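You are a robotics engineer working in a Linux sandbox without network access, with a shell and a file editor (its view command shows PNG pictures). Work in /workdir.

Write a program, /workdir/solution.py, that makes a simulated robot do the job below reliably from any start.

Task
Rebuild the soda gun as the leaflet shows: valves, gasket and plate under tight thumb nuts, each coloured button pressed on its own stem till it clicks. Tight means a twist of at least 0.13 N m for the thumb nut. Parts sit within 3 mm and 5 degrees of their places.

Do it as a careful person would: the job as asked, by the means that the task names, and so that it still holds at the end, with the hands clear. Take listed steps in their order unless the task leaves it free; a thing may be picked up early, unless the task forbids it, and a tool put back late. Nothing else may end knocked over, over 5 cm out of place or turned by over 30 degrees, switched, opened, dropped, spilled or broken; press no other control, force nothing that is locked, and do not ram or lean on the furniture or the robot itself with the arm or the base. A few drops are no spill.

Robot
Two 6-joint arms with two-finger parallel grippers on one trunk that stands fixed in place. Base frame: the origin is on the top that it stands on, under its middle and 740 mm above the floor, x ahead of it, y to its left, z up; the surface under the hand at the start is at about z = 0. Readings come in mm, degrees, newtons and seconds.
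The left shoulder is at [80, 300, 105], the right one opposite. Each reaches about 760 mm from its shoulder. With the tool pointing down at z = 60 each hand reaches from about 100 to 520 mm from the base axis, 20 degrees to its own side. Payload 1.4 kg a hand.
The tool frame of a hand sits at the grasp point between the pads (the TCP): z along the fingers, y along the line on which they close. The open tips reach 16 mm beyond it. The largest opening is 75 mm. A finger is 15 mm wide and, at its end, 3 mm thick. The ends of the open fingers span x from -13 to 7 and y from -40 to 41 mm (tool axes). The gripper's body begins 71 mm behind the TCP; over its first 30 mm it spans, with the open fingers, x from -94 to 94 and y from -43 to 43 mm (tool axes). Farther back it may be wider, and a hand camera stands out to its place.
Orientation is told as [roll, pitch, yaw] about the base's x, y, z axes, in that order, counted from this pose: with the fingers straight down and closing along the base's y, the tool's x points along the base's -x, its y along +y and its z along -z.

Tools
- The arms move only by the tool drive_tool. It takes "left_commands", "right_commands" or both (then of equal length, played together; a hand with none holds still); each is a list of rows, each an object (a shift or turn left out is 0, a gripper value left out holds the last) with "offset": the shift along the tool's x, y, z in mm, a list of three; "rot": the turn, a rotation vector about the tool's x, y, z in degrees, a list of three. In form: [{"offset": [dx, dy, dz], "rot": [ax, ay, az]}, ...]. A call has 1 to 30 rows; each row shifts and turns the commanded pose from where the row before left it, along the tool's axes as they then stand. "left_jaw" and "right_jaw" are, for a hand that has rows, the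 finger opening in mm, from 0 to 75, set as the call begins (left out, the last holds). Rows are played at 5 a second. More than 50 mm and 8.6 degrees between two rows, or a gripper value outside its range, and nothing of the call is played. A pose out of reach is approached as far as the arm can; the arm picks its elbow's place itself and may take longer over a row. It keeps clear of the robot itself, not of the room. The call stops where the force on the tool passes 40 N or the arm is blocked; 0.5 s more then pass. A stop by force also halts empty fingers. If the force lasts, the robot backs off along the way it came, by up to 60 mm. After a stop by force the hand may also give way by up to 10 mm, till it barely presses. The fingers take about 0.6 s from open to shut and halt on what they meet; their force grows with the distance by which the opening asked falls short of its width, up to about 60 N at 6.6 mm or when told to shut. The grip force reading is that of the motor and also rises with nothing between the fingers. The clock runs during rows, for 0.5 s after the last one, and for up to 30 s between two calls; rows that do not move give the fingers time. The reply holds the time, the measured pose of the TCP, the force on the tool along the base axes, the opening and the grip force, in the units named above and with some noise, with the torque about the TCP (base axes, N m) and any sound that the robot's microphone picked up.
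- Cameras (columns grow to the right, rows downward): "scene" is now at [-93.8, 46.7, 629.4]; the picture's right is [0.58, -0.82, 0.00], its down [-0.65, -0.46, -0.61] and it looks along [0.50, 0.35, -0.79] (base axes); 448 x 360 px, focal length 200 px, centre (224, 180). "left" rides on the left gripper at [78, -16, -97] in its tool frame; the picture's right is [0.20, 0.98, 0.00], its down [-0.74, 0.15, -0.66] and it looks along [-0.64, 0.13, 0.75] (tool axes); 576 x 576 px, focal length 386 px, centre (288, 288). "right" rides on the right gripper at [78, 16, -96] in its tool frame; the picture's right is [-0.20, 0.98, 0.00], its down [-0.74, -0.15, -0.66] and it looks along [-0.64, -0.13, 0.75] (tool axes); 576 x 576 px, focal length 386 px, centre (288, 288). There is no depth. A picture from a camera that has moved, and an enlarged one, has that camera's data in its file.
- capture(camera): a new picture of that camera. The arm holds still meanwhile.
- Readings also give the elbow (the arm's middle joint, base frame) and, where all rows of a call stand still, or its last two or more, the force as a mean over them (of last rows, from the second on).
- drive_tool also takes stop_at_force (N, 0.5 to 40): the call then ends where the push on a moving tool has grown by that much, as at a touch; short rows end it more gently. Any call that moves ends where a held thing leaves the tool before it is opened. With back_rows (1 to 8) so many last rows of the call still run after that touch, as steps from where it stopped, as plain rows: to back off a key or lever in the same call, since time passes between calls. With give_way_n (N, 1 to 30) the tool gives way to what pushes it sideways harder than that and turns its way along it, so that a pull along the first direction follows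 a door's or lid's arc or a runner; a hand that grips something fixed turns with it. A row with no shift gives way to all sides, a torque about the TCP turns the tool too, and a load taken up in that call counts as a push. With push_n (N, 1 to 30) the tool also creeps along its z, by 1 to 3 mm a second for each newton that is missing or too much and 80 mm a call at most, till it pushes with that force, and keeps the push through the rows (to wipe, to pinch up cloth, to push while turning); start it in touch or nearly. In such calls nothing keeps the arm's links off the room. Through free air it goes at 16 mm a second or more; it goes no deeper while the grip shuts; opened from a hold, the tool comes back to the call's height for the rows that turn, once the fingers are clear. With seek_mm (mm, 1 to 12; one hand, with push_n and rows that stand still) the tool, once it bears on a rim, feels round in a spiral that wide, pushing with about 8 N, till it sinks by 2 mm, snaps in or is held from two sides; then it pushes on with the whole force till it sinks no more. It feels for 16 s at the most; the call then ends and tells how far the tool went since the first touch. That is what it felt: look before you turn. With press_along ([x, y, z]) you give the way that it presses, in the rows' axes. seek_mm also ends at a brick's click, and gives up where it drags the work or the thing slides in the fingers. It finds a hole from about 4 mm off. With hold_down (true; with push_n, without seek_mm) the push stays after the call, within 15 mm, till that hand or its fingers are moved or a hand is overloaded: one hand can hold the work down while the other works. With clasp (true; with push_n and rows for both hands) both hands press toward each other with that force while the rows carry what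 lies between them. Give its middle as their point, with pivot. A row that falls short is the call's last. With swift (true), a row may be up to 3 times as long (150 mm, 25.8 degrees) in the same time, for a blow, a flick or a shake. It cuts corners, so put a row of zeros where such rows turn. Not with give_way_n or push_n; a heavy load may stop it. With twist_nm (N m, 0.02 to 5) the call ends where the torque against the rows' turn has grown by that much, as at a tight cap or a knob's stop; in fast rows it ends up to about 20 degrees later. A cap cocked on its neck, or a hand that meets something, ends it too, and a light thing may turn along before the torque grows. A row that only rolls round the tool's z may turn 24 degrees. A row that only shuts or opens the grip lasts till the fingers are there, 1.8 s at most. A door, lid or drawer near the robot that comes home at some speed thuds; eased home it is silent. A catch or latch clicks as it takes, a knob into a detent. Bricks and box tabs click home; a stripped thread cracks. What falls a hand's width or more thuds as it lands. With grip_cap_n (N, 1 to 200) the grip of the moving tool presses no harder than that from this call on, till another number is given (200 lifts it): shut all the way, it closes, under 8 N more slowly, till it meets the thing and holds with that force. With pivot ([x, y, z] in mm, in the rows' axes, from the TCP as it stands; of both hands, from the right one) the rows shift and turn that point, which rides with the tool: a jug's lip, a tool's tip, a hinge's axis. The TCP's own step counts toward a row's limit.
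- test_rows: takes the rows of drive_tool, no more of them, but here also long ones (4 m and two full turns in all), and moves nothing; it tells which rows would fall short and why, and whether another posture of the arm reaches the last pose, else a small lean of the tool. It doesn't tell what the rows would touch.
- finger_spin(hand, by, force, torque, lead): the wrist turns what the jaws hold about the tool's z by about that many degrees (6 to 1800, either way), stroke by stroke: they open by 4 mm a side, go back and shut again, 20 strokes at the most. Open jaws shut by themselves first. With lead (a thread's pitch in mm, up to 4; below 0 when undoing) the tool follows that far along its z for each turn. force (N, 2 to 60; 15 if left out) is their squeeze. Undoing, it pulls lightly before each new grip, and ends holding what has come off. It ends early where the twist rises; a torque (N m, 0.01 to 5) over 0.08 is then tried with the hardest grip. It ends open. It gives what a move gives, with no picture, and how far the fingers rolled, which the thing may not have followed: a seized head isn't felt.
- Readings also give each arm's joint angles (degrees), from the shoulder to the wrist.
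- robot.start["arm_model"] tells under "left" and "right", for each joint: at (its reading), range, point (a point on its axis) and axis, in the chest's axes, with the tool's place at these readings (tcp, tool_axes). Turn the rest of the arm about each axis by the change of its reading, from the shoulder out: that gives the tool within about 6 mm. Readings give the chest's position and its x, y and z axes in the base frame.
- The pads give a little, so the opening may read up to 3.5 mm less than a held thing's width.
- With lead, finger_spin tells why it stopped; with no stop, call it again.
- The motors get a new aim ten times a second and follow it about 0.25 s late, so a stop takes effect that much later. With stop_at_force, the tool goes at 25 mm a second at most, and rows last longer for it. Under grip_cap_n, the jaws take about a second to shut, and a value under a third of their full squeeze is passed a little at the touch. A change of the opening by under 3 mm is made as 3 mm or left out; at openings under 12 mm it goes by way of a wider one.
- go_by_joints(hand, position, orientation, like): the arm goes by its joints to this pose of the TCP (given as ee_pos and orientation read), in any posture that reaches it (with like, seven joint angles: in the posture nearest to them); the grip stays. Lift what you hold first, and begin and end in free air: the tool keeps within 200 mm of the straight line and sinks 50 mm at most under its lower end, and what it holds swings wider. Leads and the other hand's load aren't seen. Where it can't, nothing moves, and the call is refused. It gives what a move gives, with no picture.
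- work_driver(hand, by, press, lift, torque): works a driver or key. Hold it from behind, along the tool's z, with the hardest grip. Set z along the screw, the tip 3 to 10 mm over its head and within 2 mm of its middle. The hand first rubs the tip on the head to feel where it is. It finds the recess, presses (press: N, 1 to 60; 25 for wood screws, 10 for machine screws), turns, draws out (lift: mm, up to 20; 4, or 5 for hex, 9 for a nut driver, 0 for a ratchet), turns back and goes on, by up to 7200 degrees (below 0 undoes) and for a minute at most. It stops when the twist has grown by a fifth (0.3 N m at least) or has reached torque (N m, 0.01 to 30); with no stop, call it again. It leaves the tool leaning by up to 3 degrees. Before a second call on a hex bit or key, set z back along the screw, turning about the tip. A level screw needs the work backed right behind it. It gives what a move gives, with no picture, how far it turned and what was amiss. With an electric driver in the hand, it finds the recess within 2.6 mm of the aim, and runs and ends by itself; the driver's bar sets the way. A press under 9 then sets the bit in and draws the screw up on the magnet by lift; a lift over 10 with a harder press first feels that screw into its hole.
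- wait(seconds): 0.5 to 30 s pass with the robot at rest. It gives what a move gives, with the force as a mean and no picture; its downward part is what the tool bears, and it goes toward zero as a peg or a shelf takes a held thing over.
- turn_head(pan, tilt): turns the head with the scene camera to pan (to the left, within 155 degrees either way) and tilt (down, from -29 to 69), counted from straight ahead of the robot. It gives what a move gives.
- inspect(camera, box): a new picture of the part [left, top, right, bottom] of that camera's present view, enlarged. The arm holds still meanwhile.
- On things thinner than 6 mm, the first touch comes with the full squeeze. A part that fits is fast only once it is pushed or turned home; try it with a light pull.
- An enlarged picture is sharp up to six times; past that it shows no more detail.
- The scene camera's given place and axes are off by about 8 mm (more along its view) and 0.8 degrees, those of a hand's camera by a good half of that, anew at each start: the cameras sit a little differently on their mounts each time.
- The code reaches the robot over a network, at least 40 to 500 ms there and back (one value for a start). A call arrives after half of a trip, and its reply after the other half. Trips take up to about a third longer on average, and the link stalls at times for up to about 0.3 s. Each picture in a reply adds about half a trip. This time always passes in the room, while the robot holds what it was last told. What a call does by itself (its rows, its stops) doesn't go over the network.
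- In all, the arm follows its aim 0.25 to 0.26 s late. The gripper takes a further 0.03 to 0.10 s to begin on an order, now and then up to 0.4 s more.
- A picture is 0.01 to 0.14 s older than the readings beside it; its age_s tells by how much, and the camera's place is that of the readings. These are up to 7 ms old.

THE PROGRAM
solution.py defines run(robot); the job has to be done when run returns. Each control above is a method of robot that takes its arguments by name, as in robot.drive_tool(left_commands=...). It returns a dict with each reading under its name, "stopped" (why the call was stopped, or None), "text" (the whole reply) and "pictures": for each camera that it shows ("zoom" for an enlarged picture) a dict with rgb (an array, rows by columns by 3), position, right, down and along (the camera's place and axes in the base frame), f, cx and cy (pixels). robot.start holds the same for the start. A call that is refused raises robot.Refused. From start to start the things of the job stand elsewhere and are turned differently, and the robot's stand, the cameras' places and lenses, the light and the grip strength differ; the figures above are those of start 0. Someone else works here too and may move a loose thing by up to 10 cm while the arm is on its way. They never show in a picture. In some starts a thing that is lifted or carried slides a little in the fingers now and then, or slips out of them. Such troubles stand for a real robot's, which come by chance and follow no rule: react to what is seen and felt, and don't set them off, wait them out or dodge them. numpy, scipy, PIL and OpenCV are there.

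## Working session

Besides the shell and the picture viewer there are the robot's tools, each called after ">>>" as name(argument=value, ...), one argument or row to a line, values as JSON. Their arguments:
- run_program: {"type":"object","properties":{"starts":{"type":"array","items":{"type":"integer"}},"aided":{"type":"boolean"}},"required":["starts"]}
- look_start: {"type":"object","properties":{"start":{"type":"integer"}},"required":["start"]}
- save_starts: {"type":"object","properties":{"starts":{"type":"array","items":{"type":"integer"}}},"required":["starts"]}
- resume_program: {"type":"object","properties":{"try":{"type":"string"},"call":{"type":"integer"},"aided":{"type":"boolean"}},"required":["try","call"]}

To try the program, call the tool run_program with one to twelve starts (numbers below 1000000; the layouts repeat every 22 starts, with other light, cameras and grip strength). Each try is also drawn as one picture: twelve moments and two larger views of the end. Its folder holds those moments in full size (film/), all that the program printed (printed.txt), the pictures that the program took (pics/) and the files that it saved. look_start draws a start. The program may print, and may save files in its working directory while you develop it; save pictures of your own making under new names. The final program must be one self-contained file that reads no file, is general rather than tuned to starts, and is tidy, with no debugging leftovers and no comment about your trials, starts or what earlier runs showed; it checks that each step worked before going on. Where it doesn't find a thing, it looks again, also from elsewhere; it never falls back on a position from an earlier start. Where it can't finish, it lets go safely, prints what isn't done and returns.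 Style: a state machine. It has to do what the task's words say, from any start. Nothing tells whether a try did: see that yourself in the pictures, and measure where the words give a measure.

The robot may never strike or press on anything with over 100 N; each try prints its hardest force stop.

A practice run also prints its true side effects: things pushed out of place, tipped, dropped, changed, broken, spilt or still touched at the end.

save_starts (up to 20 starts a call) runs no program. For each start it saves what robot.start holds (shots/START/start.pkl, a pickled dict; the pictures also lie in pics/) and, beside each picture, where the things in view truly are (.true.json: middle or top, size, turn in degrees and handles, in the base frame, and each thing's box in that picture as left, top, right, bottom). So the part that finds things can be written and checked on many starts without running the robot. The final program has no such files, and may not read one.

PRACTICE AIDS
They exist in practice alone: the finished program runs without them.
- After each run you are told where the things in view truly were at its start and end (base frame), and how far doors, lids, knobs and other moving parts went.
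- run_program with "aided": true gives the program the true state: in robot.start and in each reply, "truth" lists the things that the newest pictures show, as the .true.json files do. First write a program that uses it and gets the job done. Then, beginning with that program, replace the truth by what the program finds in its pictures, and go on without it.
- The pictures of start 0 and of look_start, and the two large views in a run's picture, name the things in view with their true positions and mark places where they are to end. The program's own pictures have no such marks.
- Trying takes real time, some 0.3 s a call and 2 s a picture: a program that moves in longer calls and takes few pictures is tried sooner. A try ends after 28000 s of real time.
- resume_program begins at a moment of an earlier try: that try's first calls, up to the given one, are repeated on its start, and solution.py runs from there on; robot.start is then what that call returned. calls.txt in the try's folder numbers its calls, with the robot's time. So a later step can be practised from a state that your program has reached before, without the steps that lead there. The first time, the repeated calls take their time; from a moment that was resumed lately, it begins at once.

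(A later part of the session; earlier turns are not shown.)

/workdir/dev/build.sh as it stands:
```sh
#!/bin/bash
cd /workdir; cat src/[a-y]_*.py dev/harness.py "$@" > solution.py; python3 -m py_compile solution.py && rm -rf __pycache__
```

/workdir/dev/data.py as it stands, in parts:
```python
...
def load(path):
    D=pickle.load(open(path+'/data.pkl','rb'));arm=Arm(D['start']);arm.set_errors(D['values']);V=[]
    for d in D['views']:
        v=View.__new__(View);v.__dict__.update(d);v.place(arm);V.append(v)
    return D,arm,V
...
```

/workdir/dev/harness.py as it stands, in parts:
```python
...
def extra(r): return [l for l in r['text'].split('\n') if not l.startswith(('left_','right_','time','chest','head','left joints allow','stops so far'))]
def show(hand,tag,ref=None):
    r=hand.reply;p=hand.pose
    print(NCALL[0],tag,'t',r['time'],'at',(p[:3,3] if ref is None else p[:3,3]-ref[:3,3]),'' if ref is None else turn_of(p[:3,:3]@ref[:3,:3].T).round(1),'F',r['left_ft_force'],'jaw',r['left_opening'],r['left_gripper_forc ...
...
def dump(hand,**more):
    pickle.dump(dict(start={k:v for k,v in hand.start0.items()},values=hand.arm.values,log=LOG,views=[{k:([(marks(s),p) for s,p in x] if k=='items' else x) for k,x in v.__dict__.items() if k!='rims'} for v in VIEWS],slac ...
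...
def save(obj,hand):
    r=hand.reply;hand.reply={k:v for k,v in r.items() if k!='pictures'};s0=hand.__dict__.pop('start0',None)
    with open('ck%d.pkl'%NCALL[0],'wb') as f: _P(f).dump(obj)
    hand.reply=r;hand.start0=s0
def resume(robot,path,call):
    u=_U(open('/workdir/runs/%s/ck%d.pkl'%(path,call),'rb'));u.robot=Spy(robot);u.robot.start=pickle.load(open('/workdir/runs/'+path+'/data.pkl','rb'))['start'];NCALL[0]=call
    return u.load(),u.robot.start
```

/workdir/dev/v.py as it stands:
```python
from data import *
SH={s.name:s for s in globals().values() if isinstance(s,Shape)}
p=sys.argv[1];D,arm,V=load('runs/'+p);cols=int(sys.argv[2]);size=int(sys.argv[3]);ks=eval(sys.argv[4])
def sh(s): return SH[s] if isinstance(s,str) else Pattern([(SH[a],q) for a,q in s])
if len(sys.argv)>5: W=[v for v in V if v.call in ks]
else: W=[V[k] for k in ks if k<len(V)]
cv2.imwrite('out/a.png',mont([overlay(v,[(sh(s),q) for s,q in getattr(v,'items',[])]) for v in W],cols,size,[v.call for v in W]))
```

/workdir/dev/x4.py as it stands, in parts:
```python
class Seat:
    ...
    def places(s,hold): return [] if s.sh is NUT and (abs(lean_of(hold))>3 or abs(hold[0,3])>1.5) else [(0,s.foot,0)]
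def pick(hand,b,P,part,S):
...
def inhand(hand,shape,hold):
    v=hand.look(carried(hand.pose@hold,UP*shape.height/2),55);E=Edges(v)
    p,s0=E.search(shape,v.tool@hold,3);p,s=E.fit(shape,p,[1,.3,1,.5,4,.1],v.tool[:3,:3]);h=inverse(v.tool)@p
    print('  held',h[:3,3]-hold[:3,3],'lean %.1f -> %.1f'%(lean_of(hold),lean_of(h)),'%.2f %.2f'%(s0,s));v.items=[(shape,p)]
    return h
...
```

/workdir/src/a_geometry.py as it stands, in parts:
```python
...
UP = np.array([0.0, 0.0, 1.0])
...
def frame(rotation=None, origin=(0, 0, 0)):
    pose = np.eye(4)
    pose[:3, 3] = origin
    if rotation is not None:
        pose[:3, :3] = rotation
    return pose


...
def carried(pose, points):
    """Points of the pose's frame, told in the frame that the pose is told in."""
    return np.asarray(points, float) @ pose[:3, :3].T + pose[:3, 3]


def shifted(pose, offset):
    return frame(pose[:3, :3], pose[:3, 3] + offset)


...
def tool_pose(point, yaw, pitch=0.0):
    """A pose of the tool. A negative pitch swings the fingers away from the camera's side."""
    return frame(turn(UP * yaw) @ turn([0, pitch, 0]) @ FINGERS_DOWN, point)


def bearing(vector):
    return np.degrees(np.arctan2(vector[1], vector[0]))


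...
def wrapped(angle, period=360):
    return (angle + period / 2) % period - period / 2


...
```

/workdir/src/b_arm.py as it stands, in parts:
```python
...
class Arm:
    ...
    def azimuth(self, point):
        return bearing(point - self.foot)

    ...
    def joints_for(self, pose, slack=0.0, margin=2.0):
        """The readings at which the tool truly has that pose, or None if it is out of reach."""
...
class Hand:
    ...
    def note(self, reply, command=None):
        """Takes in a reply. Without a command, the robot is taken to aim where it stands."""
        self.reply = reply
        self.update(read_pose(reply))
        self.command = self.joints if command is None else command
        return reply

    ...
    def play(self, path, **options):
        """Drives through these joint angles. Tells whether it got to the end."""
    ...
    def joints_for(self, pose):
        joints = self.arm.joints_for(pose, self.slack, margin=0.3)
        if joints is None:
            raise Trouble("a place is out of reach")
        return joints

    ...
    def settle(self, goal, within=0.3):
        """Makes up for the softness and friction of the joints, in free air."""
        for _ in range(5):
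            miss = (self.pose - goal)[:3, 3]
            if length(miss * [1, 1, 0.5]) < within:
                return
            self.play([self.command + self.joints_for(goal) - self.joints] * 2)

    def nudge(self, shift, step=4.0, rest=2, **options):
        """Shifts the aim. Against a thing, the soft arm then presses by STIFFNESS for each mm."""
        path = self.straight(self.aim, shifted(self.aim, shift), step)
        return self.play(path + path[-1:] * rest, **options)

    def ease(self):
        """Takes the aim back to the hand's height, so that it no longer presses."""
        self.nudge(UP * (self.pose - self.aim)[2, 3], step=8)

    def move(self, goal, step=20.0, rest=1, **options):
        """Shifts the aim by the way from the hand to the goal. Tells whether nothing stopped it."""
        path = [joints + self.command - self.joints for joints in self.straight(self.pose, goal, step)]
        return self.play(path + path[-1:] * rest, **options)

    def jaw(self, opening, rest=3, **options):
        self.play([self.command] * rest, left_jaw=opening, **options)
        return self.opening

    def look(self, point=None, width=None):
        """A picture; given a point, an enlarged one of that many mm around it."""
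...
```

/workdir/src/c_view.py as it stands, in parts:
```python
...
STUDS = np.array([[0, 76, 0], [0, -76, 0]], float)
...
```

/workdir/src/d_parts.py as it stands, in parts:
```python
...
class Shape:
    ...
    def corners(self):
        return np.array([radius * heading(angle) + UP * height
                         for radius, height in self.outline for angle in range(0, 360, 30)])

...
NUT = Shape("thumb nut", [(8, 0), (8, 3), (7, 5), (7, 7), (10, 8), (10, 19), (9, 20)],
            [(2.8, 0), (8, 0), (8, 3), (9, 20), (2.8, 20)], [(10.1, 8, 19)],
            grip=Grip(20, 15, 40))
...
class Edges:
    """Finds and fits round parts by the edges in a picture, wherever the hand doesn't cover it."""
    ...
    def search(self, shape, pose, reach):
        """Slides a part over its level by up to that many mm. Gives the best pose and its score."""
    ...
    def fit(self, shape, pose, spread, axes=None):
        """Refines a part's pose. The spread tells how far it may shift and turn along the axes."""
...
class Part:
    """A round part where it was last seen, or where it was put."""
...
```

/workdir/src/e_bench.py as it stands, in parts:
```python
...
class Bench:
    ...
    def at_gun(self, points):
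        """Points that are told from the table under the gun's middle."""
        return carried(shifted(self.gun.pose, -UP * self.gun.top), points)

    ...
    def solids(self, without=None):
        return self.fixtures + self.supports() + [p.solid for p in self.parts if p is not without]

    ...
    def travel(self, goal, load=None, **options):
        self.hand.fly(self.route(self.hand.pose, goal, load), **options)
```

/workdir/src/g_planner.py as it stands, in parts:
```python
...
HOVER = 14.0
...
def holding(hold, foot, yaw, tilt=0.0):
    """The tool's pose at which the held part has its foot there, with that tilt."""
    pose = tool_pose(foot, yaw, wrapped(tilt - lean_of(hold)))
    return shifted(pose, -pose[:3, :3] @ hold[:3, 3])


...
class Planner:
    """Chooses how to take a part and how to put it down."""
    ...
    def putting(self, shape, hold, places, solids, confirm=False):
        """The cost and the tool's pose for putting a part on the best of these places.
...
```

View /workdir/out/b.png

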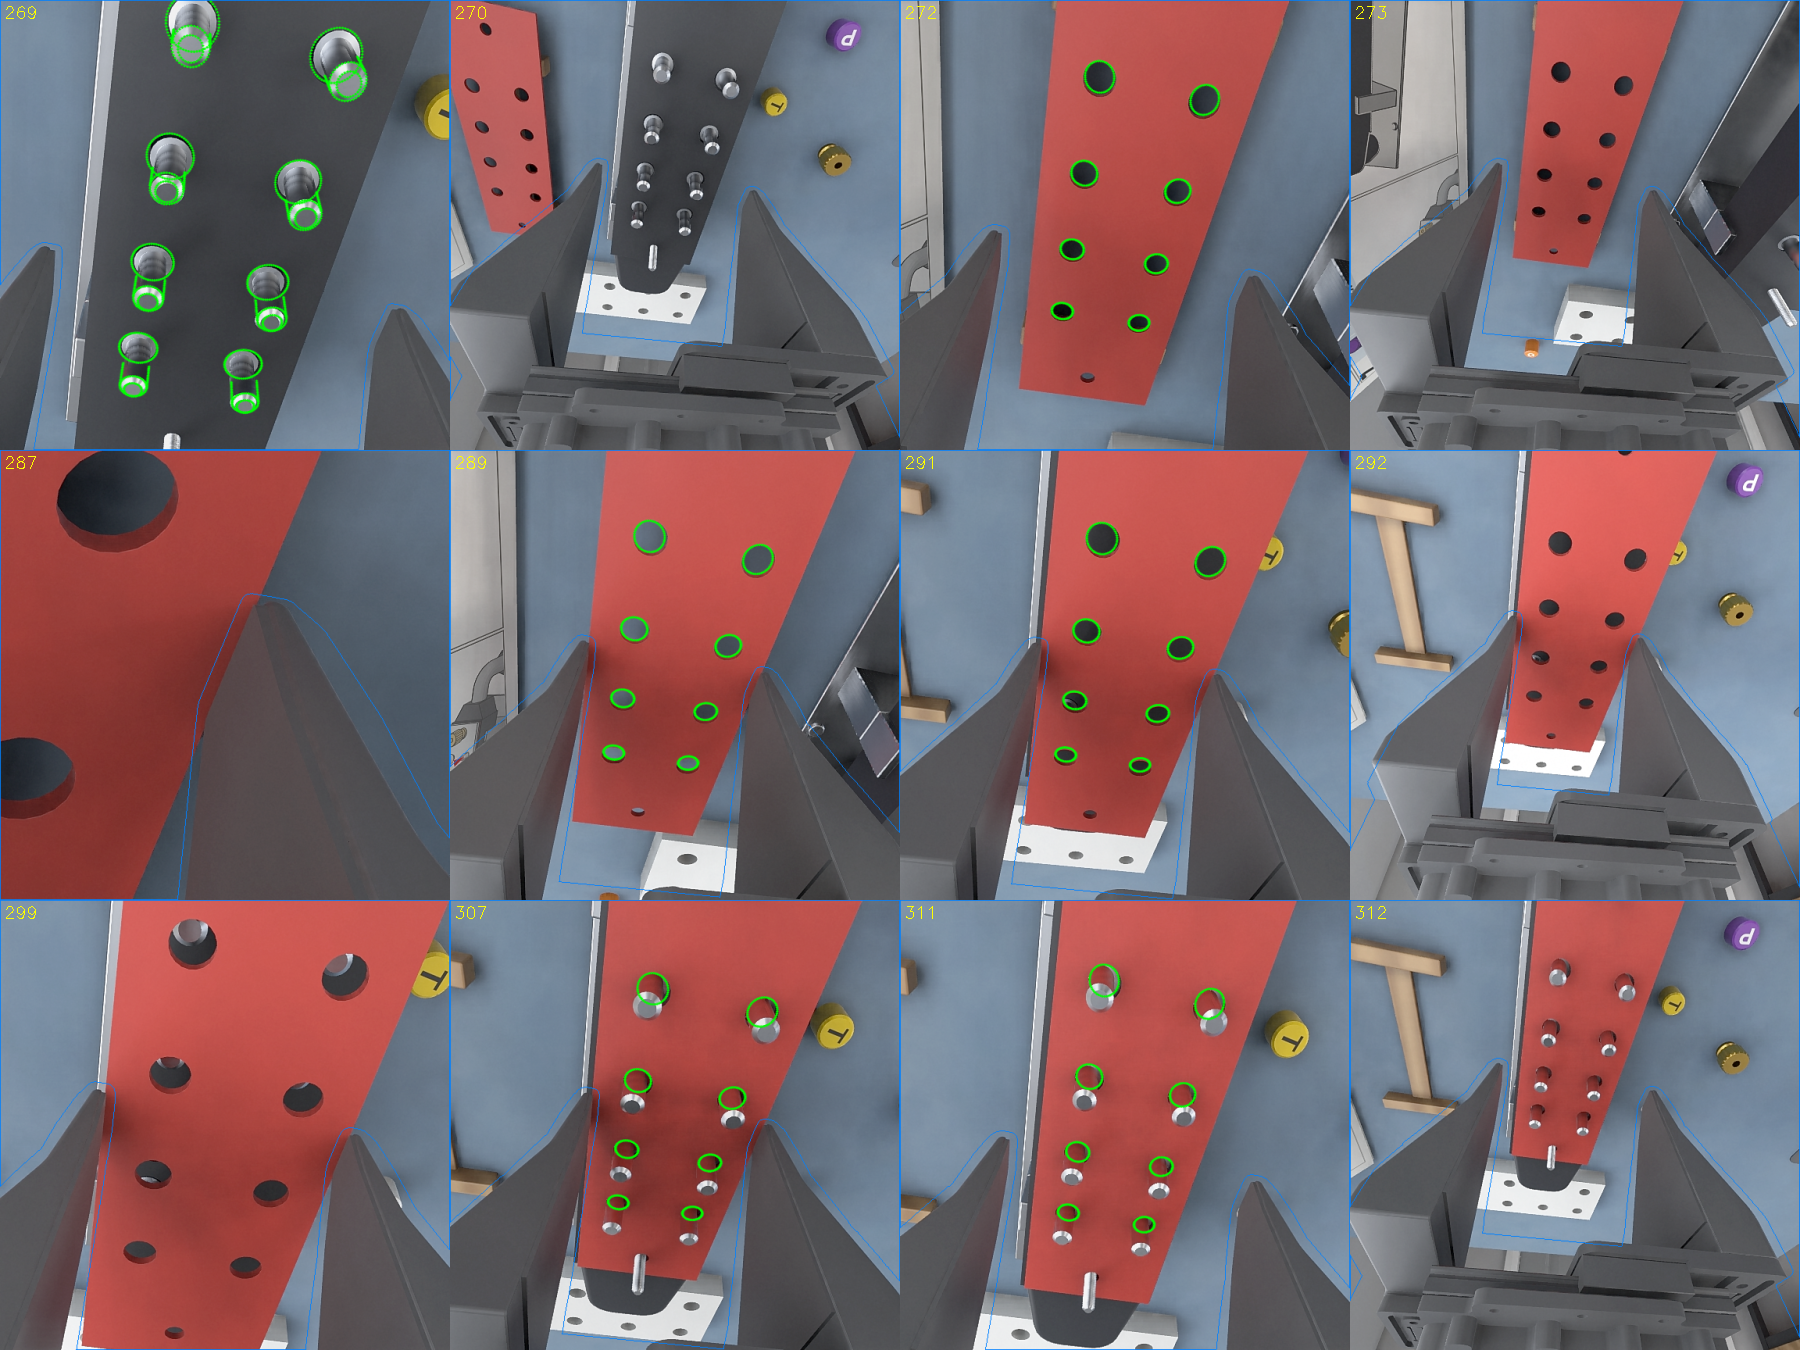

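View /workdir/out/a.png

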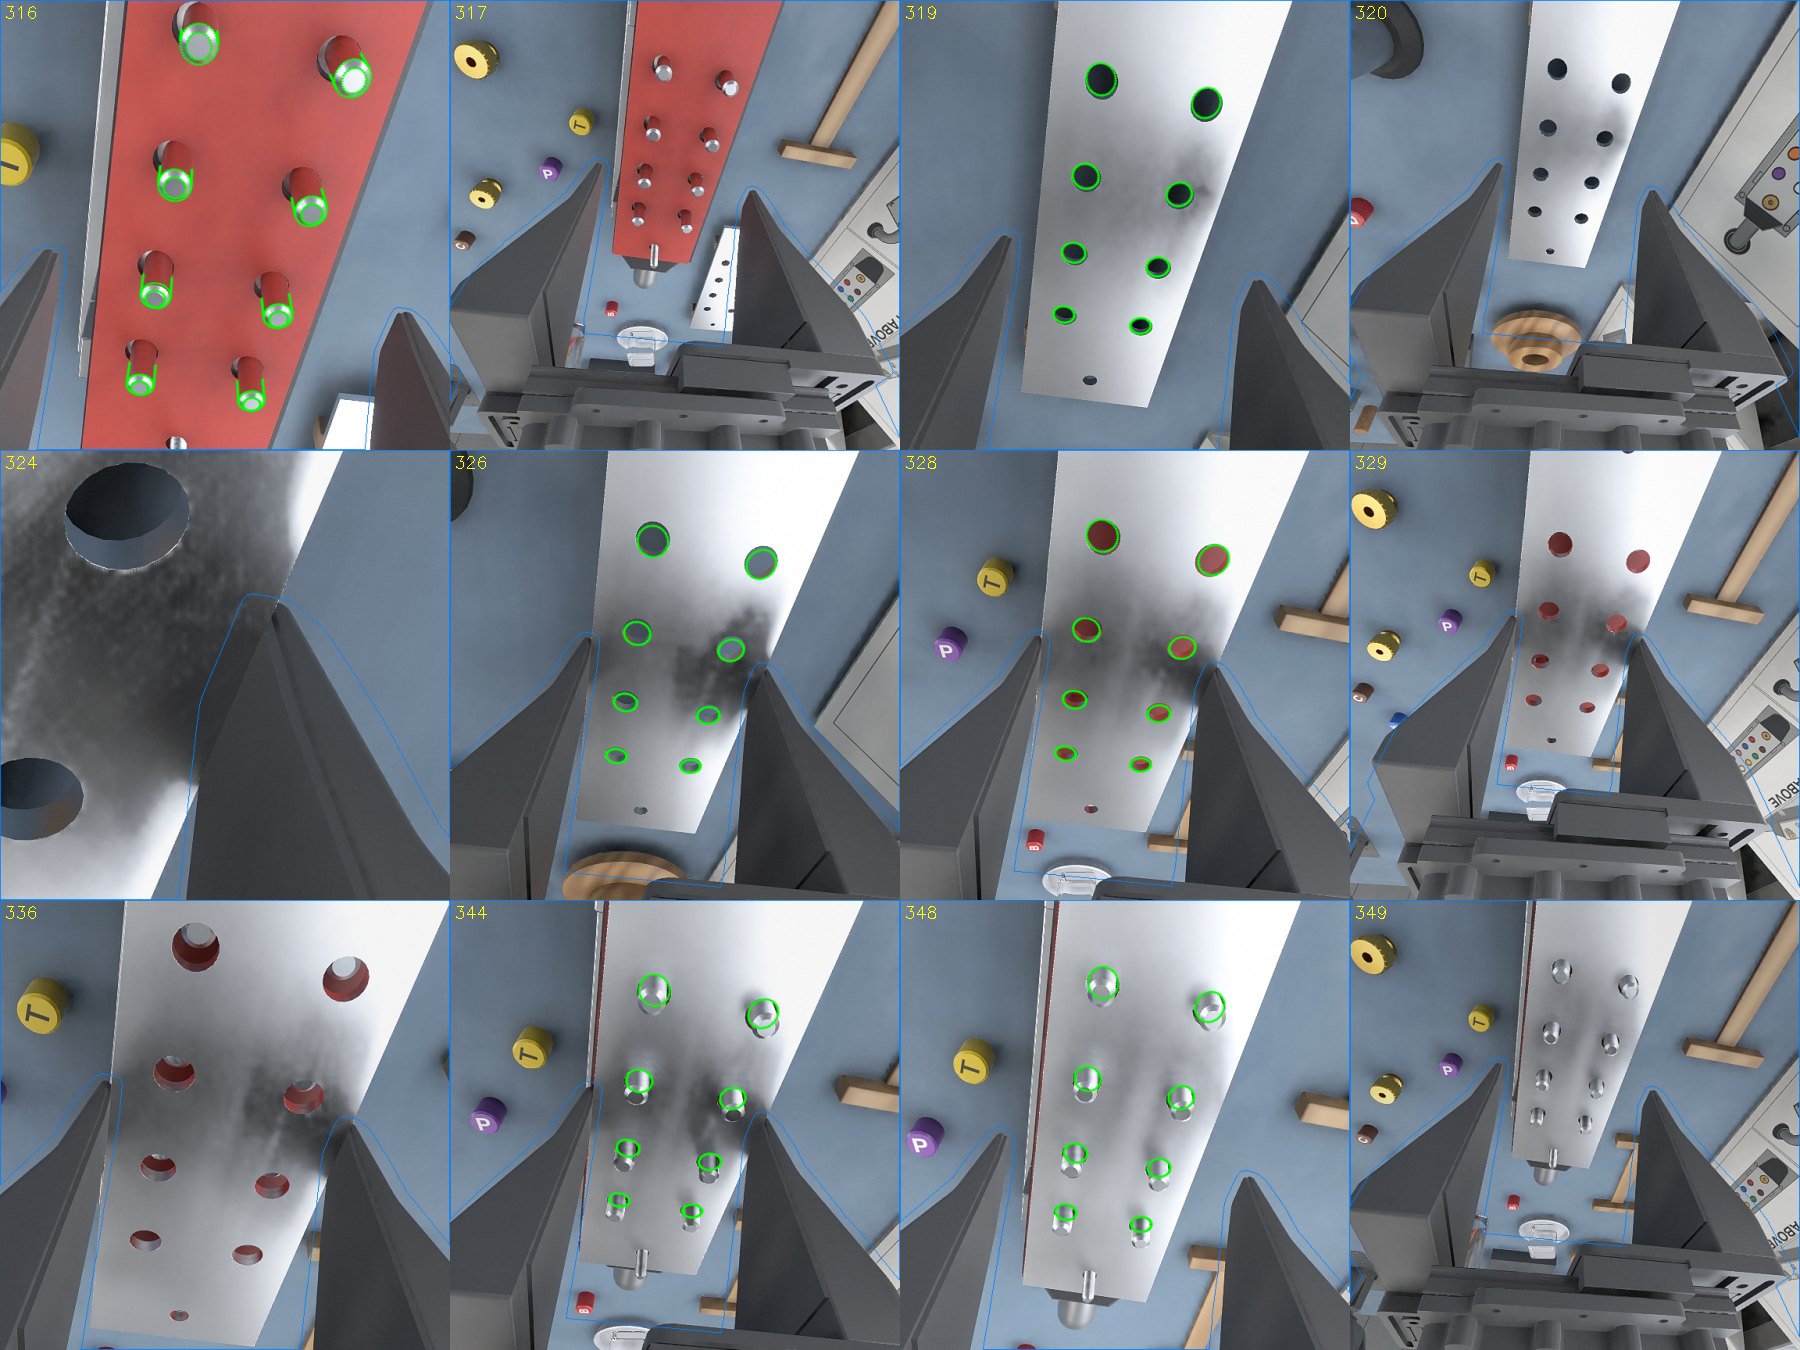

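```bash
cd /workdir; ls runs/018_start0/*.pkl; cat > dev/x6.py <<'E'
def nut(hand,b,P,place,k):
    S=Seat(b,NUT,place,72.5);part=min([p for p in b.parts if p.shape is NUT and not p.home],key=lambda p:-p.score)
    hold=pick(hand,b,P,part,S)
    c,pose=P.putting(NUT,hold,S.places(hold),b.solids(),True)
    b.travel(shifted(pose,UP*(13.5+HOVER)),carried(hold,NUT.corners())); show(hand,'  hover',pose)
    hold=inhand(hand,NUT,hold);hand.look(S.foot+UP*8,40)
    goal=holding(hold,S.foot,bearing(pose[:3,1])-90)
    hand.move(shifted(goal,UP*16),step=4);hand.settle(shifted(goal,UP*16));show(hand,'  above',goal)
    for d in (3,3,3,3,3):
        hand.nudge(-UP*d,step=1.5);show(hand,'  down',goal)
    hand.look(S.foot+UP*10,50)
    hand.ease();show(hand,'  eased',goal)
    if k==1: hand.jaw(30);hand.look(S.foot+UP*10,50)
    for i in range(5):
        hand.note(hand.robot.finger_spin(hand='left',by=720 if i==0 else 1800,force=20,torque=0.2,lead=1.0));show(hand,'  spin',goal);hand.look(S.foot+UP*10,50)
        if 'twist' in hand.reply['text'] or 'torque of' in hand.reply['text']: break
    hand.nudge(UP*30,step=10);hand.look(S.foot+UP*10,50);b.parts.append(Part(NUT,frame(None,S.foot),home=True))
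def run(robot):
    (hand,b),st=resume(robot,'018_start0',349);hand.start0=st; P=Planner(b)
    try:
        nut(hand,b,P,STUDS[0],0); save((hand,b),hand)
        nut(hand,b,P,STUDS[1],1); save((hand,b),hand)
    finally:
        dump(hand,panels={p.name:p.pose for p in b.panels})
E
dev/build.sh dev/x4.py dev/x6.py
```

```text
runs/018_start0/ck262.pkl
runs/018_start0/ck312.pkl
runs/018_start0/ck349.pkl
runs/018_start0/data.pkl
```

>>> resume_program(
  try="018_start0",
  call=349,
)

```text
start 0: the program crashed; ended at 810 s after 39 calls; force stops 0; side effects: none; picture: runs/019_start0/film.png
truly, at the start (base frame, mm): valve spool middle [417.0, 306.0, 19.0], turned 62.0 degrees; valve spool middle [502.0, 554.0, 19.0], turned 111.0 degrees; valve spool middle [485.0, 513.0, 19.0], turned -64.0 degrees; gun gasket middle [475.0, 329.0, 13.0], turned -89.0 degrees; button plate middle [458.0, 100.0, 14.0], turned -87.0 degrees; thumb nut middle [218.0, 182.0, 10.0], turned 172.0 degrees; bar torch middle [398.0, -389.0, 54.0], turned -30.0 degrees; snuffer lid middle [475.0, -245.0, 35.0], turned -90.0 degrees; serving slate middle [360.0, -225.0, 9.0], turned -90.0 degrees; gasket rest middle [475.0, 329.0, 6.0], turned -89.0 degrees; brass chimney middle [255.0, -255.0, 14.0], turned -90.0 degrees; valve holder middle [370.0, 495.0, 9.0], turned -90.0 degrees; rim seal middle [255.0, -155.0, 6.0], turned -90.0 degrees; soda gun leaflet middle [632.0, 274.0, 133.0], turned -90.0 degrees; smoke top middle [475.0, -105.0, 18.0], turned -90.0 degrees; plate rest middle [458.0, 100.0, 6.0], turned -87.0 degrees
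truly, at the end (base frame, mm): valve spool middle [375.0, 294.0, 65.0], turned 140.0 degrees; valve spool middle [375.0, 322.0, 65.0], turned 66.0 degrees; valve spool middle [345.0, 238.0, 65.0], turned -104.0 degrees; valve spool middle [375.0, 238.0, 65.0], turned 141.0 degrees; valve spool middle [345.0, 266.0, 65.0], turned -18.0 degrees; valve spool middle [345.0, 322.0, 65.0], turned 86.0 degrees; valve spool middle [345.0, 294.0, 65.0], turned -91.0 degrees; valve spool middle [375.0, 266.0, 65.0], turned 48.0 degrees; gun gasket middle [360.0, 280.0, 67.0], turned -90.0 degrees; button plate middle [360.0, 280.0, 71.0], turned -90.0 degrees; thumb nut middle [233.0, 289.0, 10.0], turned 61.0 degrees; thumb nut middle [360.0, 356.0, 87.0], turned 106.0 degrees; brown button middle [182.0, 113.0, 7.0], turned 54.0 degrees; yellow button middle [295.0, 259.0, 7.0], turned 81.0 degrees; red button middle [332.0, 21.0, 7.0], turned 100.0 degrees; purple button middle [271.0, 214.0, 7.0], turned 10.0 degrees
een thumb nut [ 0.73 -0.55 -0.01] 1.04
359   at t 560.1 at [-0.27 -0.08  0.27] [ 0.   0.  -0.1] F [-0.9, -0.4, -1.7] jaw 30.8 0.0 
361   up t 564.7 at [-1.52  1.4  43.13] [0.2 0.2 0. ] F [0.1, -0.4, -1.7] jaw 19.6 35.5 
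363   hover t 568.9 at [-0.41  0.13 30.45] [ 0.2 -0.6  0.1] F [-0.4, 0.1, -0.3] jaw 19.6 35.9 
  held [-1.89 -0.33  0.15] lean 0.2 -> 0.0 0.99 1.04
369   above t 575.2 at [ 0.05  0.19 16.21] [-0.   0.   0.1] F [-1.2, -0.2, -0.7] jaw 19.6 35.3 
370   down t 576.8 at [ 0.54  0.25 15.32] [ 0.  -0.1  0.1] F [1.1, 0.6, 0.2] jaw 19.6 35.4 
371   down t 578.4 at [ 0.19 -0.01 11.09] [-0.1 -0.1  0. ] F [0.8, -0.2, 0.3] jaw 19.6 36.3 
372   down t 580.1 at [0.6  0.04 8.91] [-0.  -0.2  0.1] F [0.8, -0.1, 0.5] jaw 19.6 36.0 
373   down t 581.7 at [ 0.4  -0.34  4.99] [-0.1 -0.2  0.1] F [0.5, 0.0, 0.2] jaw 19.6 36.0 
374   down t 583.2 at [ 0.54 -0.27  4.8 ] [-0.1 -0.2  0.1] F [1.8, 1.0, 2.3] jaw 19.6 35.5 
376   eased t 585.1 at [ 0.16 -0.36  4.93] [-0.1 -0.2  0.1] F [0.3, 0.3, -1.1] jaw 19.6 34.9 
377   spin t 646.0 at [ 0.83 -0.6   1.8 ] [  -0.4   -0.5 -124.2] F [-0.1, 1.3, 0.9] jaw 75.0 0.1 ['fingers rolled: 102.0', 'strokes: 4']
379   spin t 723.2 at [-0.5  -5.   -4.07] [  -0.5   -0.5 -125.1] F [0.8, 0.8, 0.0] jaw 75.0 0.0 ['fingers rolled: 3.0', 'strokes: 3']
381   spin t 799.2 at [-5.53 -7.47 -8.82] [  -0.7    0.2 -125.6] F [-0.1, 0.4, -0.4] jaw 75.0 0.0 ['fingers rolled: 3.0', 'strokes: 3']
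383   spin t 805.0 at [ -6.62 -14.33  -9.45] [  -2.    -1.3 -126.1] F [2.4, 1.2, 1.3] jaw 0.0 2.2 ['fingers rolled: 0.0', 'strokes: 0', 'stopped: the grip shut on nothing']
385   spin t 807.7 at [ -6.3  -14.78  -9.47] [  -1.9   -1.4 -126.1] F [0.4, -0.2, 0.2] jaw 0.0 2.6 ['fingers rolled: 0.0', 'strokes: 0', 'stopped: the jaws are shut, and hold nothing']
Traceback (most recent call last):
  File "solution.py", line 1513, in run
    nut(hand,b,P,STUDS[1],1); save((hand,b),hand)
    ~~~^^^^^^^^^^^^^^^^^^^^^
  File "solution.py", line 1494, in nut
    hold=pick(hand,b,P,part,S)
  File "solution.py", line 1455, in pick
    g=P.taking(part,S); print('grasp',part.kind,part.middle,g.yaw,g.pitch,g.roll,g.aside)
  File "solution.py", line 1394, in taking
    raise Trouble(f"no way to take the {part.kind}")
<run_path>.Trouble: no way to take the thumb nut
```

```bash
cd /workdir; cat > dev/l.py <<'E'
import pickle,sys
D=pickle.load(open('/workdir/runs/'+sys.argv[1]+'/data.pkl','rb'))
for n,name,k,r in D['log']:
    if n in eval(sys.argv[2]): print(n,name,{a:(len(b) if a.endswith('commands') else b) for a,b in k.items()},'\n   ',r['text'].replace('\n',' | ')[:int(sys.argv[3]) if len(sys.argv)>3 else 2000])
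E
python3 dev/l.py 019_start0 '(376,377,379)'; OMP_NUM_THREADS=1 python3 dev/v.py 019_start0 3 480 'range(0,6)'
```

```text
376 drive_tool {'left_commands': 3} 
    time: 585.1 | left_ee_pos: [358.8, 355.2, 102.7] | left_orientation: [-1.0, 1.4, 10.5] | left_ft_force: [0.3, 0.3, -1.1] | left_mean force: [-0.68, -0.12, -1.82] | left_wrist_torque: [0.02, 0.06, 0.01] | left_opening: 19.6 | left_gripper_force: 34.9 | left_joint angles: [-10.9, 18.1, 0.0, 88.9, 74.4, 89.0, -0.5] | left_elbow: [159.9, 319.1, 356.1] | right_ee_pos: [397.2, -296.7, 118.1] | right_orientation: [0.2, 2.1, 0.1] | right_ft_force: [-0.7, 1.1, -0.8] | right_mean force: [-0.12, 0.17, -0.13] | right_wrist_torque: [-0.01, 0.05, 0.01] | right_opening: 75.0 | right_gripper_force: 0.0 | right_joint angles: [0.4, 26.6, 0.0, 73.7, 81.9, 89.7, 0.3] | right_elbow: [197.9, -299.0, 341.0] | left joints allow a turn about the tool's z of: [120.0, -120.0] | chest position: [-0.0, -0.1, 104.9] | chest axes: [[1.0, 0.0, 0.0], [0.0, 1.0, 0.0], [0.0, 0.0, 1.0]] | head pan, tilt: [35.2, 52.5]
377 finger_spin {'hand': 'left', 'by': 720, 'force': 20, 'torque': 0.2, 'lead': 1.0} 
    time: 646.0 | left_ee_pos: [360.3, 354.5, 97.6] | left_orientation: [-0.8, -1.9, -114.0] | left_ft_force: [-0.1, 1.3, 0.9] | left_mean force: [0.87, 0.41, 0.15] | left_wrist_torque: [-0.03, -0.02, 0.01] | left_opening: 75.0 | left_gripper_force: 0.1 | left_joint angles: [-3.6, 4.1, 0.0, 106.3, 71.2, 88.7, -117.6] | left_elbow: [98.8, 302.0, 368.0] | right_ee_pos: [397.2, -296.7, 118.1] | right_orientation: [0.2, 2.1, 0.1] | right_ft_force: [0.3, -0.3, -0.2] | right_mean force: [0.05, 0.3, -0.05] | right_wrist_torque: [-0.03, -0.01, -0.01] | right_opening: 75.0 | right_gripper_force: 0.1 | right_joint angles: [0.4, 26.6, 0.0, 73.7, 81.9, 89.7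, 0.3] | right_elbow: [197.9, -299.0, 341.0] | chest position: [-0.0, -0.1, 104.9] | chest axes: [[1.0, 0.0, 0.0], [0.0, 1.0, 0.0], [0.0, 0.0, 1.0]] | head pan, tilt: [35.2, 52.5] | fingers rolled: 102.0 | strokes: 4
379 finger_spin {'hand': 'left', 'by': 1800, 'force': 20, 'torque': 0.2, 'lead': 1.0} 
    time: 723.2 | left_ee_pos: [358.8, 350.4, 91.8] | left_orientation: [-0.9, -1.9, -114.9] | left_ft_force: [0.8, 0.8, 0.0] | left_mean force: [0.72, 0.37, 0.16] | left_wrist_torque: [0.0, 0.02, -0.01] | left_opening: 75.0 | left_gripper_force: 0.0 | left_joint angles: [-2.9, 3.9, 0.0, 107.8, 70.0, 88.8, -117.8] | left_elbow: [98.2, 302.2, 368.1] | right_ee_pos: [397.2, -296.7, 118.1] | right_orientation: [0.2, 2.1, 0.1] | right_ft_force: [-0.5, -0.4, 0.3] | right_mean force: [0.15, 0.01, 0.03] | right_wrist_torque: [-0.02, 0.01, 0.02] | right_opening: 75.0 | right_gripper_force: 0.1 | right_joint angles: [0.4, 26.6, 0.0, 73.7, 81.9, 89.7, 0.3] | right_elbow: [197.9, -299.0, 341.0] | chest position: [-0.0, -0.1, 104.9] | chest axes: [[1.0, 0.0, 0.0], [0.0, 1.0, 0.0], [0.0, 0.0, 1.0]] | head pan, tilt: [35.2, 52.5] | fingers rolled: 3.0 | strokes: 3
```

View /workdir/out/a.png

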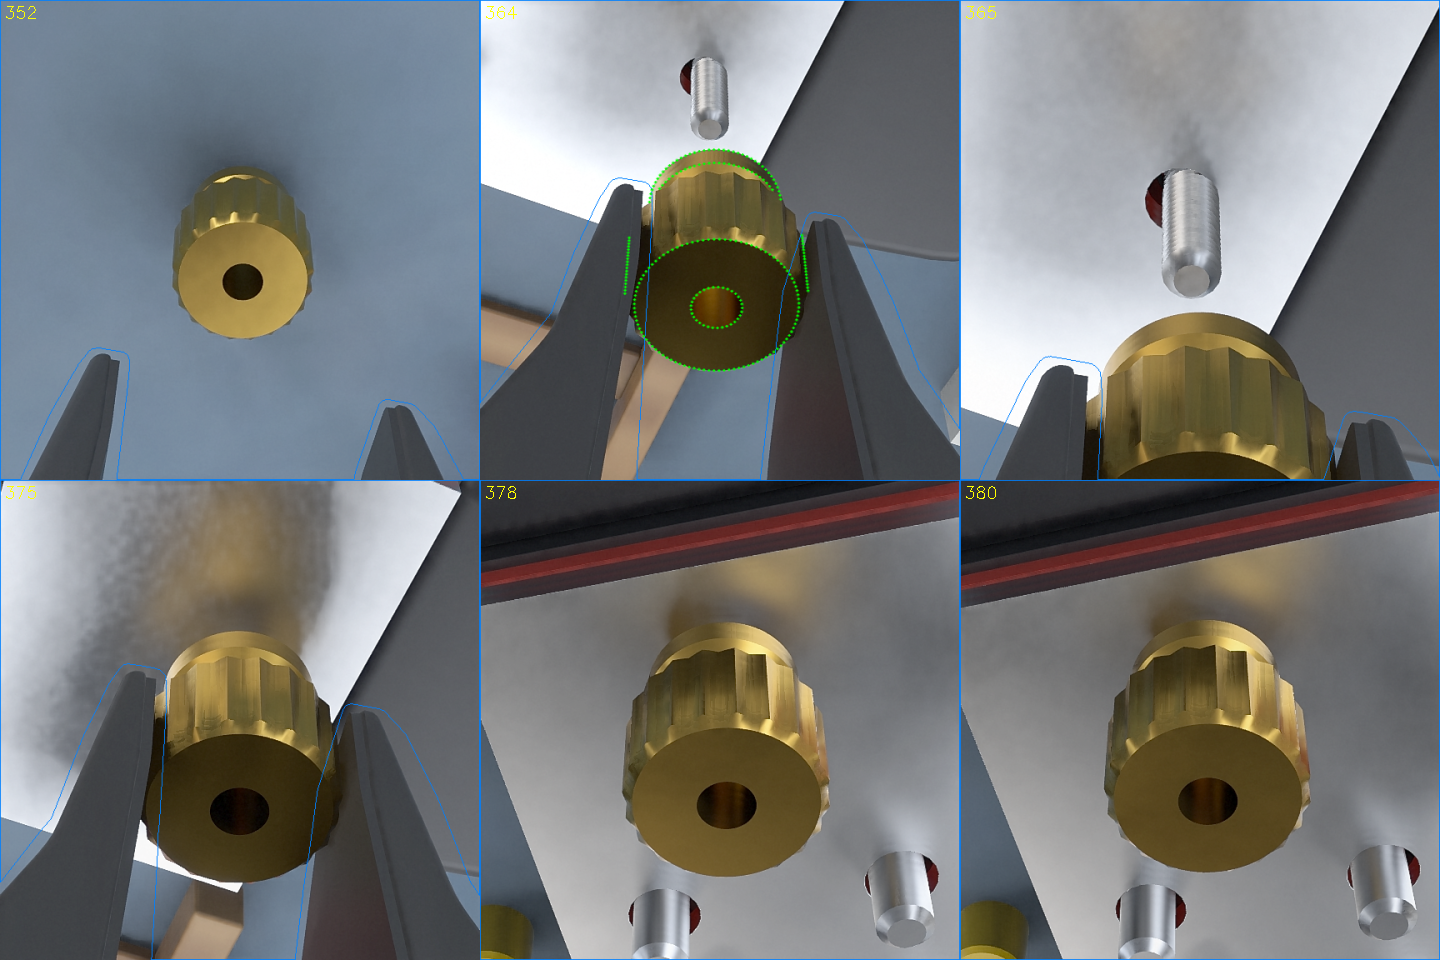

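```bash
cd /workdir; cat >> dev/harness.py <<'E'
def fromlog(hand,path,call):
    D=pickle.load(open('/workdir/runs/'+path+'/data.pkl','rb'));NCALL[0]=call
    hand.note([l[3] for l in D['log'] if l[0]<=call and 'left_ee_pos' in l[3]][-1])
E
cat > dev/x7.py <<'E'
def run(robot):
    (hand,b),st=resume(robot,'018_start0',349);hand.start0=st; P=Planner(b);fromlog(hand,'019_start0',376)
    foot=b.at_gun(STUDS[0]+UP*72.5);az=hand.arm.azimuth(foot)
    def T(): return hand.reply['left_wrist_torque'],(hand.command-hand.joints).round(1)
    def roll(z,s0,s1,step=7,**o):
        path=[hand.joints_for(tool_pose(foot+UP*(23+z),az+s)) for s in np.linspace(s0,s1,int(abs(s1-s0)/step)+2)]
        return hand.play(path+path[-1:],**o)
    def spin(): return wrapped(bearing(hand.pose[:3,1])-90-az)
    def height():
        v=hand.look(foot+UP*12,50);E=Edges(v);p,s=E.search(NUT,frame(None,foot+UP*z),4);p,s=E.fit(NUT,p,[1,1,2,1,1,.1]);v.items=[(NUT,p)];print('   nut',p[:3,3]-foot,'%.2f'%s)
    try:
        z=4.8
        for k in range(16):
            hand.jaw(30);roll(z,spin(),80);show(hand,'back',frame(None,foot+UP*23));height()
            hand.jaw(0,rest=6,grip_cap_n=15)
            for s in (0,-80):
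                ok=roll(z,spin(),s,twist_nm=0.2);print('  stroke',k,'%.1f'%spin(),hand.pose[:3,3]-foot-UP*23,*T(),hand.reply['left_ft_force'],hand.opening,extra(hand.reply))
                if not ok: break
            z=max(z-.4,0)
            if not ok: 
                save((hand,b),hand);break
    finally:
        dump(hand,panels={p.name:p.pose for p in b.panels})
E
dev/build.sh dev/x4.py dev/x7.py
```

```text
(no output)
```

>>> resume_program(
  try="019_start0",
  call=376,
)

```text
start 0: the program ran to its end; ended at 857 s after 89 calls; force stops 0; side effects: none; picture: runs/020_start0/film.png
truly, at the start (base frame, mm): valve spool middle [417.0, 306.0, 19.0], turned 62.0 degrees; valve spool middle [502.0, 554.0, 19.0], turned 111.0 degrees; valve spool middle [485.0, 513.0, 19.0], turned -64.0 degrees; gun gasket middle [475.0, 329.0, 13.0], turned -89.0 degrees; button plate middle [458.0, 100.0, 14.0], turned -87.0 degrees; thumb nut middle [218.0, 182.0, 10.0], turned 172.0 degrees; bar torch middle [398.0, -389.0, 54.0], turned -30.0 degrees; snuffer lid middle [475.0, -245.0, 35.0], turned -90.0 degrees; serving slate middle [360.0, -225.0, 9.0], turned -90.0 degrees; gasket rest middle [475.0, 329.0, 6.0], turned -89.0 degrees; brass chimney middle [255.0, -255.0, 14.0], turned -90.0 degrees; valve holder middle [370.0, 495.0, 9.0], turned -90.0 degrees; rim seal middle [255.0, -155.0, 6.0], turned -90.0 degrees; soda gun leaflet middle [632.0, 274.0, 133.0], turned -90.0 degrees; smoke top middle [475.0, -105.0, 18.0], turned -90.0 degrees; plate rest middle [458.0, 100.0, 6.0], turned -87.0 degrees
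truly, at the end (base frame, mm): valve spool middle [375.0, 294.0, 65.0], turned 140.0 degrees; valve spool middle [375.0, 322.0, 65.0], turned 65.0 degrees; valve spool middle [345.0, 238.0, 65.0], turned -104.0 degrees; valve spool middle [375.0, 238.0, 65.0], turned 141.0 degrees; valve spool middle [345.0, 266.0, 65.0], turned -18.0 degrees; valve spool middle [345.0, 322.0, 65.0], turned 86.0 degrees; valve spool middle [345.0, 294.0, 65.0], turned -91.0 degrees; valve spool middle [375.0, 266.0, 65.0], turned 48.0 degrees; gun gasket middle [359.0, 280.0, 67.0], turned -90.0 degrees; button plate middle [360.0, 279.0, 71.0], turned -90.0 degrees; thumb nut middle [233.0, 289.0, 10.0], turned 61.0 degrees; thumb nut middle [360.0, 356.0, 82.0], turned -145.0 degrees; brown button middle [182.0, 113.0, 7.0], turned 54.0 degrees; yellow button middle [295.0, 259.0, 7.0], turned 81.0 degrees; red button middle [332.0, 21.0, 7.0], turned 100.0 degrees; purple button middle [271.0, 214.0, 7.0], turned 10.0 degrees
0.01] [ 0.3 -0.6  0.6 -0.3  0.6  0.2] [4.2, 0.3, 1.1] 19.6 []
426 back t 736.1 at [-1.26  0.53  1.23] [ 126.9 -127.2   -0.4] F [1.7, 0.0, 0.7] jaw 29.7 0.1 
   nut [0.8  0.07 1.71] 0.99
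  stroke 8 0.5 [0.96 1.35 1.22] [0.06, 0.0, 0.04] [ 0.3 -0.2  0.2  0.1  0.7  0.1] [-0.6, -0.5, -0.8] 20.0 []
  stroke 8 -79.9 [0.8  0.69 1.04] [0.09, -0.09, 0.06] [ 0.5 -0.3  0.3 -0.1  0.7  0.4] [2.0, -0.3, -0.5] 19.8 []
432 back t 754.8 at [-1.46 -0.17  0.47] [ 126.9 -126.8   -0.5] F [2.5, 0.9, 0.5] jaw 29.9 0.1 
   nut [ 0.84 -0.34  1.53] 0.99
  stroke 9 0.6 [0.58 1.25 0.72] [0.03, -0.08, 0.07] [ 0.3 -0.1  0.1  0.2  0.6 -0. ] [-2.0, -0.9, -0.2] 19.6 []
  stroke 9 -80.0 [0.81 0.55 0.17] [0.02, 0.0, 0.05] [ 0.4 -0.2  0.1  0.1  0.7  0.5] [0.9, 0.5, 1.2] 19.6 []
438 back t 772.8 at [-1.39  0.69  0.66] [ 127.  -127.1   -0.6] F [4.2, 1.8, 1.8] jaw 29.4 0.0 
   nut [ 0.64 -0.14  1.12] 0.99
  stroke 10 0.7 [1.67 1.97 0.24] [0.07, 0.0, 0.05] [ 0.5 -0.2  0.2  0.3  0.8  0.1] [0.9, -0.7, 0.5] 19.6 []
  stroke 10 -80.0 [ 1.42 -0.45  0.07] [-0.06, 0.07, 0.05] [ 0.4 -0.2  0.2  0.1  0.9  0.4] [2.8, -0.6, 0.0] 19.6 []
444 back t 791.7 at [-1.76  1.24 -0.24] [ 127.  -127.    -0.4] F [0.0, -0.3, 0.3] jaw 30.6 0.0 
   nut [ 0.68 -0.08  0.66] 0.94
  stroke 11 0.7 [ 1.78  1.87 -0.37] [0.0, -0.05, 0.05] [ 0.4 -0.3  0.3  0.2  0.7 -0. ] [0.0, -0.7, 0.3] 19.6 []
  stroke 11 -80.0 [ 1.43 -0.95 -0.43] [-0.11, 0.06, -0.02] [ 0.4 -0.2  0.2  0.1  1.   0.4] [5.2, 0.7, 2.1] 19.6 []
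450 back t 809.7 at [-1.07  2.11 -1.65] [ 127.  -126.7   -0.8] F [2.5, 0.7, 0.4] jaw 30.4 0.0 
   nut [ 0.62 -0.01  0.58] 0.89
  stroke 12 0.7 [ 1.9   1.77 -1.35] [0.01, -0.03, 0.05] [ 0.4 -0.2 -0.   0.6  0.7 -0. ] [-0.4, -0.7, 0.5] 19.8 []
  stroke 12 -79.8 [ 1.14 -0.42 -1.47] [-0.02, -0.09, 0.04] [ 0.6 -0.4  0.3 -0.1  1.3  0.4] [1.6, 0.2, 0.1] 19.8 []
456 back t 829.8 at [-1.25  1.55 -1.16] [ 127.  -126.9   -0.5] F [1.1, -0.3, -0.1] jaw 29.7 0.0 
   nut [0.69 0.1  0.36] 0.88
  stroke 13 0.4 [ 1.29  1.66 -1.21] [-0.02, -0.01, 0.02] [ 0.5  0.3 -0.5  0.9  0.8  0.3] [0.4, 0.3, 0.1] 20.0 []
  stroke 13 -79.5 [ 0.84  0.77 -1.57] [0.02, 0.0, 0.07] [ 0.6 -0.5  0.3 -0.1  0.9  0.2] [2.4, -0.3, 0.0] 19.6 []
462 back t 848.9 at [-0.76  0.69 -1.64] [ 126.7 -127.    -0.7] F [1.1, 0.4, -0.5] jaw 29.7 0.0 
   nut [ 0.57  0.03 -0.29] 0.89
  stroke 14 0.7 [15.1   4.7  -0.69] [0.01, -0.12, 0.01] [0. 0. 0. 0. 0. 0.] [0.7, -1.0, -1.7] 1.6 ['stopped in row 14 (left hand): the held thing left the tool; the commanded pose is now the measured one']
```

```bash
cd /workdir; grep -v back runs/020_start0/printed.txt | cut -c1-230
```

```text
   nut [ 0.61 -0.17  4.75] 1.00
  stroke 0 0.7 [0.22 0.83 4.73] [0.08, 0.0, 0.03] [ 0.1 -0.   0.   0.1  0.3 -0.3] [-0.1, -0.2, 0.3] 19.3 []
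  stroke 0 -79.7 [ 0.79 -0.04  4.36] [0.07, -0.05, 0.06] [ 0.1 -0.6  0.6 -0.4  0.1 -0.2] [1.5, -0.4, 0.7] 19.6 []
   nut [0.79 0.1  4.3 ] 1.00
  stroke 1 0.5 [-0.66  0.42  4.61] [-0.08, -0.02, 0.0] [ 0.1 -0.1  0.1 -0.2  0.3 -0.2] [-0.3, 1.2, -0.3] 19.6 []
  stroke 1 -79.7 [0.58 0.56 4.38] [0.02, 0.02, 0.02] [ 0.1 -0.4  0.4 -0.3 -0.1 -0.2] [1.6, -0.1, 2.0] 19.6 []
   nut [ 0.65 -0.06  3.91] 0.99
  stroke 2 0.5 [-0.47  0.22  4.92] [0.0, 0.0, 0.02] [ 0.1  0.1  0.1 -0.2  0.4 -0.2] [-0.4, 0.0, -0.6] 19.8 []
  stroke 2 -80.2 [0.47 0.76 4.29] [0.04, 0.06, 0.04] [ 0.2 -0.2  0.4 -0.3 -0.   0.4] [2.4, -0.1, 0.2] 19.8 []
   nut [0.58 0.14 3.61] 0.97
  stroke 3 0.3 [-0.25  0.42  3.69] [-0.07, 0.06, 0.03] [ 0.  -0.3  0.3 -0.3  0.3 -0. ] [2.9, 0.6, 1.0] 19.8 []
  stroke 3 -79.9 [0.47 1.8  3.59] [0.04, 0.08, 0.01] [ 0.5 -0.5  0.7 -0.6  0.2  0.4] [5.2, -0.9, 2.1] 19.8 []
   nut [0.68 0.05 3.36] 1.00
  stroke 4 0.7 [-1.45  0.54  3.45] [0.03, -0.06, 0.04] [ 0.2 -0.3  0.3 -0.6  0.5 -0.2] [-1.9, -0.9, 0.3] 19.8 []
  stroke 4 -79.9 [0.29 1.57 3.18] [-0.04, 0.11, 0.03] [ 0.2 -0.3  0.3 -0.3 -0.2  0.1] [1.7, 0.3, 1.5] 19.6 []
   nut [ 0.65 -0.13  2.9 ] 1.02
  stroke 5 0.4 [1.45 1.34 2.56] [0.05, 0.03, 0.0] [ 0.2 -0.1  0.2  0.3  0.4  0. ] [0.1, 0.0, 0.7] 19.6 []
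  stroke 5 -80.0 [ 1.19 -0.36  2.23] [-0.01, -0.08, 0.01] [ 0.3 -0.6  0.7 -0.5  0.8  0.4] [1.1, -0.3, 1.2] 19.6 []
   nut [0.62 0.03 2.58] 0.98
  stroke 6 0.4 [0.54 1.76 2.32] [0.11, 0.11, 0.02] [ 0.5 -0.1  0.2  0.1  0.8  0.3] [1.3, -0.3, -0.5] 19.8 []
  stroke 6 -80.1 [ 0.71 -0.11  2.15] [0.03, -0.03, 0.06] [ 0.3 -0.5  0.6 -0.6  0.6  0.5] [-2.0, 0.6, -0.1] 19.6 []
   nut [0.55 0.31 2.17] 1.00
  stroke 7 0.6 [0.47 1.15 1.32] [0.08, -0.03, 0.03] [ 0.3 -0.1 -0.   0.2  0.6 -0. ] [-4.5, -1.6, -0.2] 19.8 []
  stroke 7 -79.9 [ 1.32 -0.18  1.11] [-0.12, 0.05, 0.01] [ 0.3 -0.6  0.6 -0.3  0.6  0.2] [4.2, 0.3, 1.1] 19.6 []
   nut [0.8  0.07 1.71] 0.99
  stroke 8 0.5 [0.96 1.35 1.22] [0.06, 0.0, 0.04] [ 0.3 -0.2  0.2  0.1  0.7  0.1] [-0.6, -0.5, -0.8] 20.0 []
  stroke 8 -79.9 [0.8  0.69 1.04] [0.09, -0.09, 0.06] [ 0.5 -0.3  0.3 -0.1  0.7  0.4] [2.0, -0.3, -0.5] 19.8 []
   nut [ 0.84 -0.34  1.53] 0.99
  stroke 9 0.6 [0.58 1.25 0.72] [0.03, -0.08, 0.07] [ 0.3 -0.1  0.1  0.2  0.6 -0. ] [-2.0, -0.9, -0.2] 19.6 []
  stroke 9 -80.0 [0.81 0.55 0.17] [0.02, 0.0, 0.05] [ 0.4 -0.2  0.1  0.1  0.7  0.5] [0.9, 0.5, 1.2] 19.6 []
   nut [ 0.64 -0.14  1.12] 0.99
  stroke 10 0.7 [1.67 1.97 0.24] [0.07, 0.0, 0.05] [ 0.5 -0.2  0.2  0.3  0.8  0.1] [0.9, -0.7, 0.5] 19.6 []
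  stroke 10 -80.0 [ 1.42 -0.45  0.07] [-0.06, 0.07, 0.05] [ 0.4 -0.2  0.2  0.1  0.9  0.4] [2.8, -0.6, 0.0] 19.6 []
   nut [ 0.68 -0.08  0.66] 0.94
  stroke 11 0.7 [ 1.78  1.87 -0.37] [0.0, -0.05, 0.05] [ 0.4 -0.3  0.3  0.2  0.7 -0. ] [0.0, -0.7, 0.3] 19.6 []
  stroke 11 -80.0 [ 1.43 -0.95 -0.43] [-0.11, 0.06, -0.02] [ 0.4 -0.2  0.2  0.1  1.   0.4] [5.2, 0.7, 2.1] 19.6 []
   nut [ 0.62 -0.01  0.58] 0.89
  stroke 12 0.7 [ 1.9   1.77 -1.35] [0.01, -0.03, 0.05] [ 0.4 -0.2 -0.   0.6  0.7 -0. ] [-0.4, -0.7, 0.5] 19.8 []
  stroke 12 -79.8 [ 1.14 -0.42 -1.47] [-0.02, -0.09, 0.04] [ 0.6 -0.4  0.3 -0.1  1.3  0.4] [1.6, 0.2, 0.1] 19.8 []
   nut [0.69 0.1  0.36] 0.88
  stroke 13 0.4 [ 1.29  1.66 -1.21] [-0.02, -0.01, 0.02] [ 0.5  0.3 -0.5  0.9  0.8  0.3] [0.4, 0.3, 0.1] 20.0 []
  stroke 13 -79.5 [ 0.84  0.77 -1.57] [0.02, 0.0, 0.07] [ 0.6 -0.5  0.3 -0.1  0.9  0.2] [2.4, -0.3, 0.0] 19.6 []
   nut [ 0.57  0.03 -0.29] 0.89
  stroke 14 0.7 [15.1   4.7  -0.69] [0.01, -0.12, 0.01] [0. 0. 0. 0. 0. 0.] [0.7, -1.0, -1.7] 1.6 ['stopped in row 14 (left hand): the held thing left the tool; the commanded pose is now the measured one']
```

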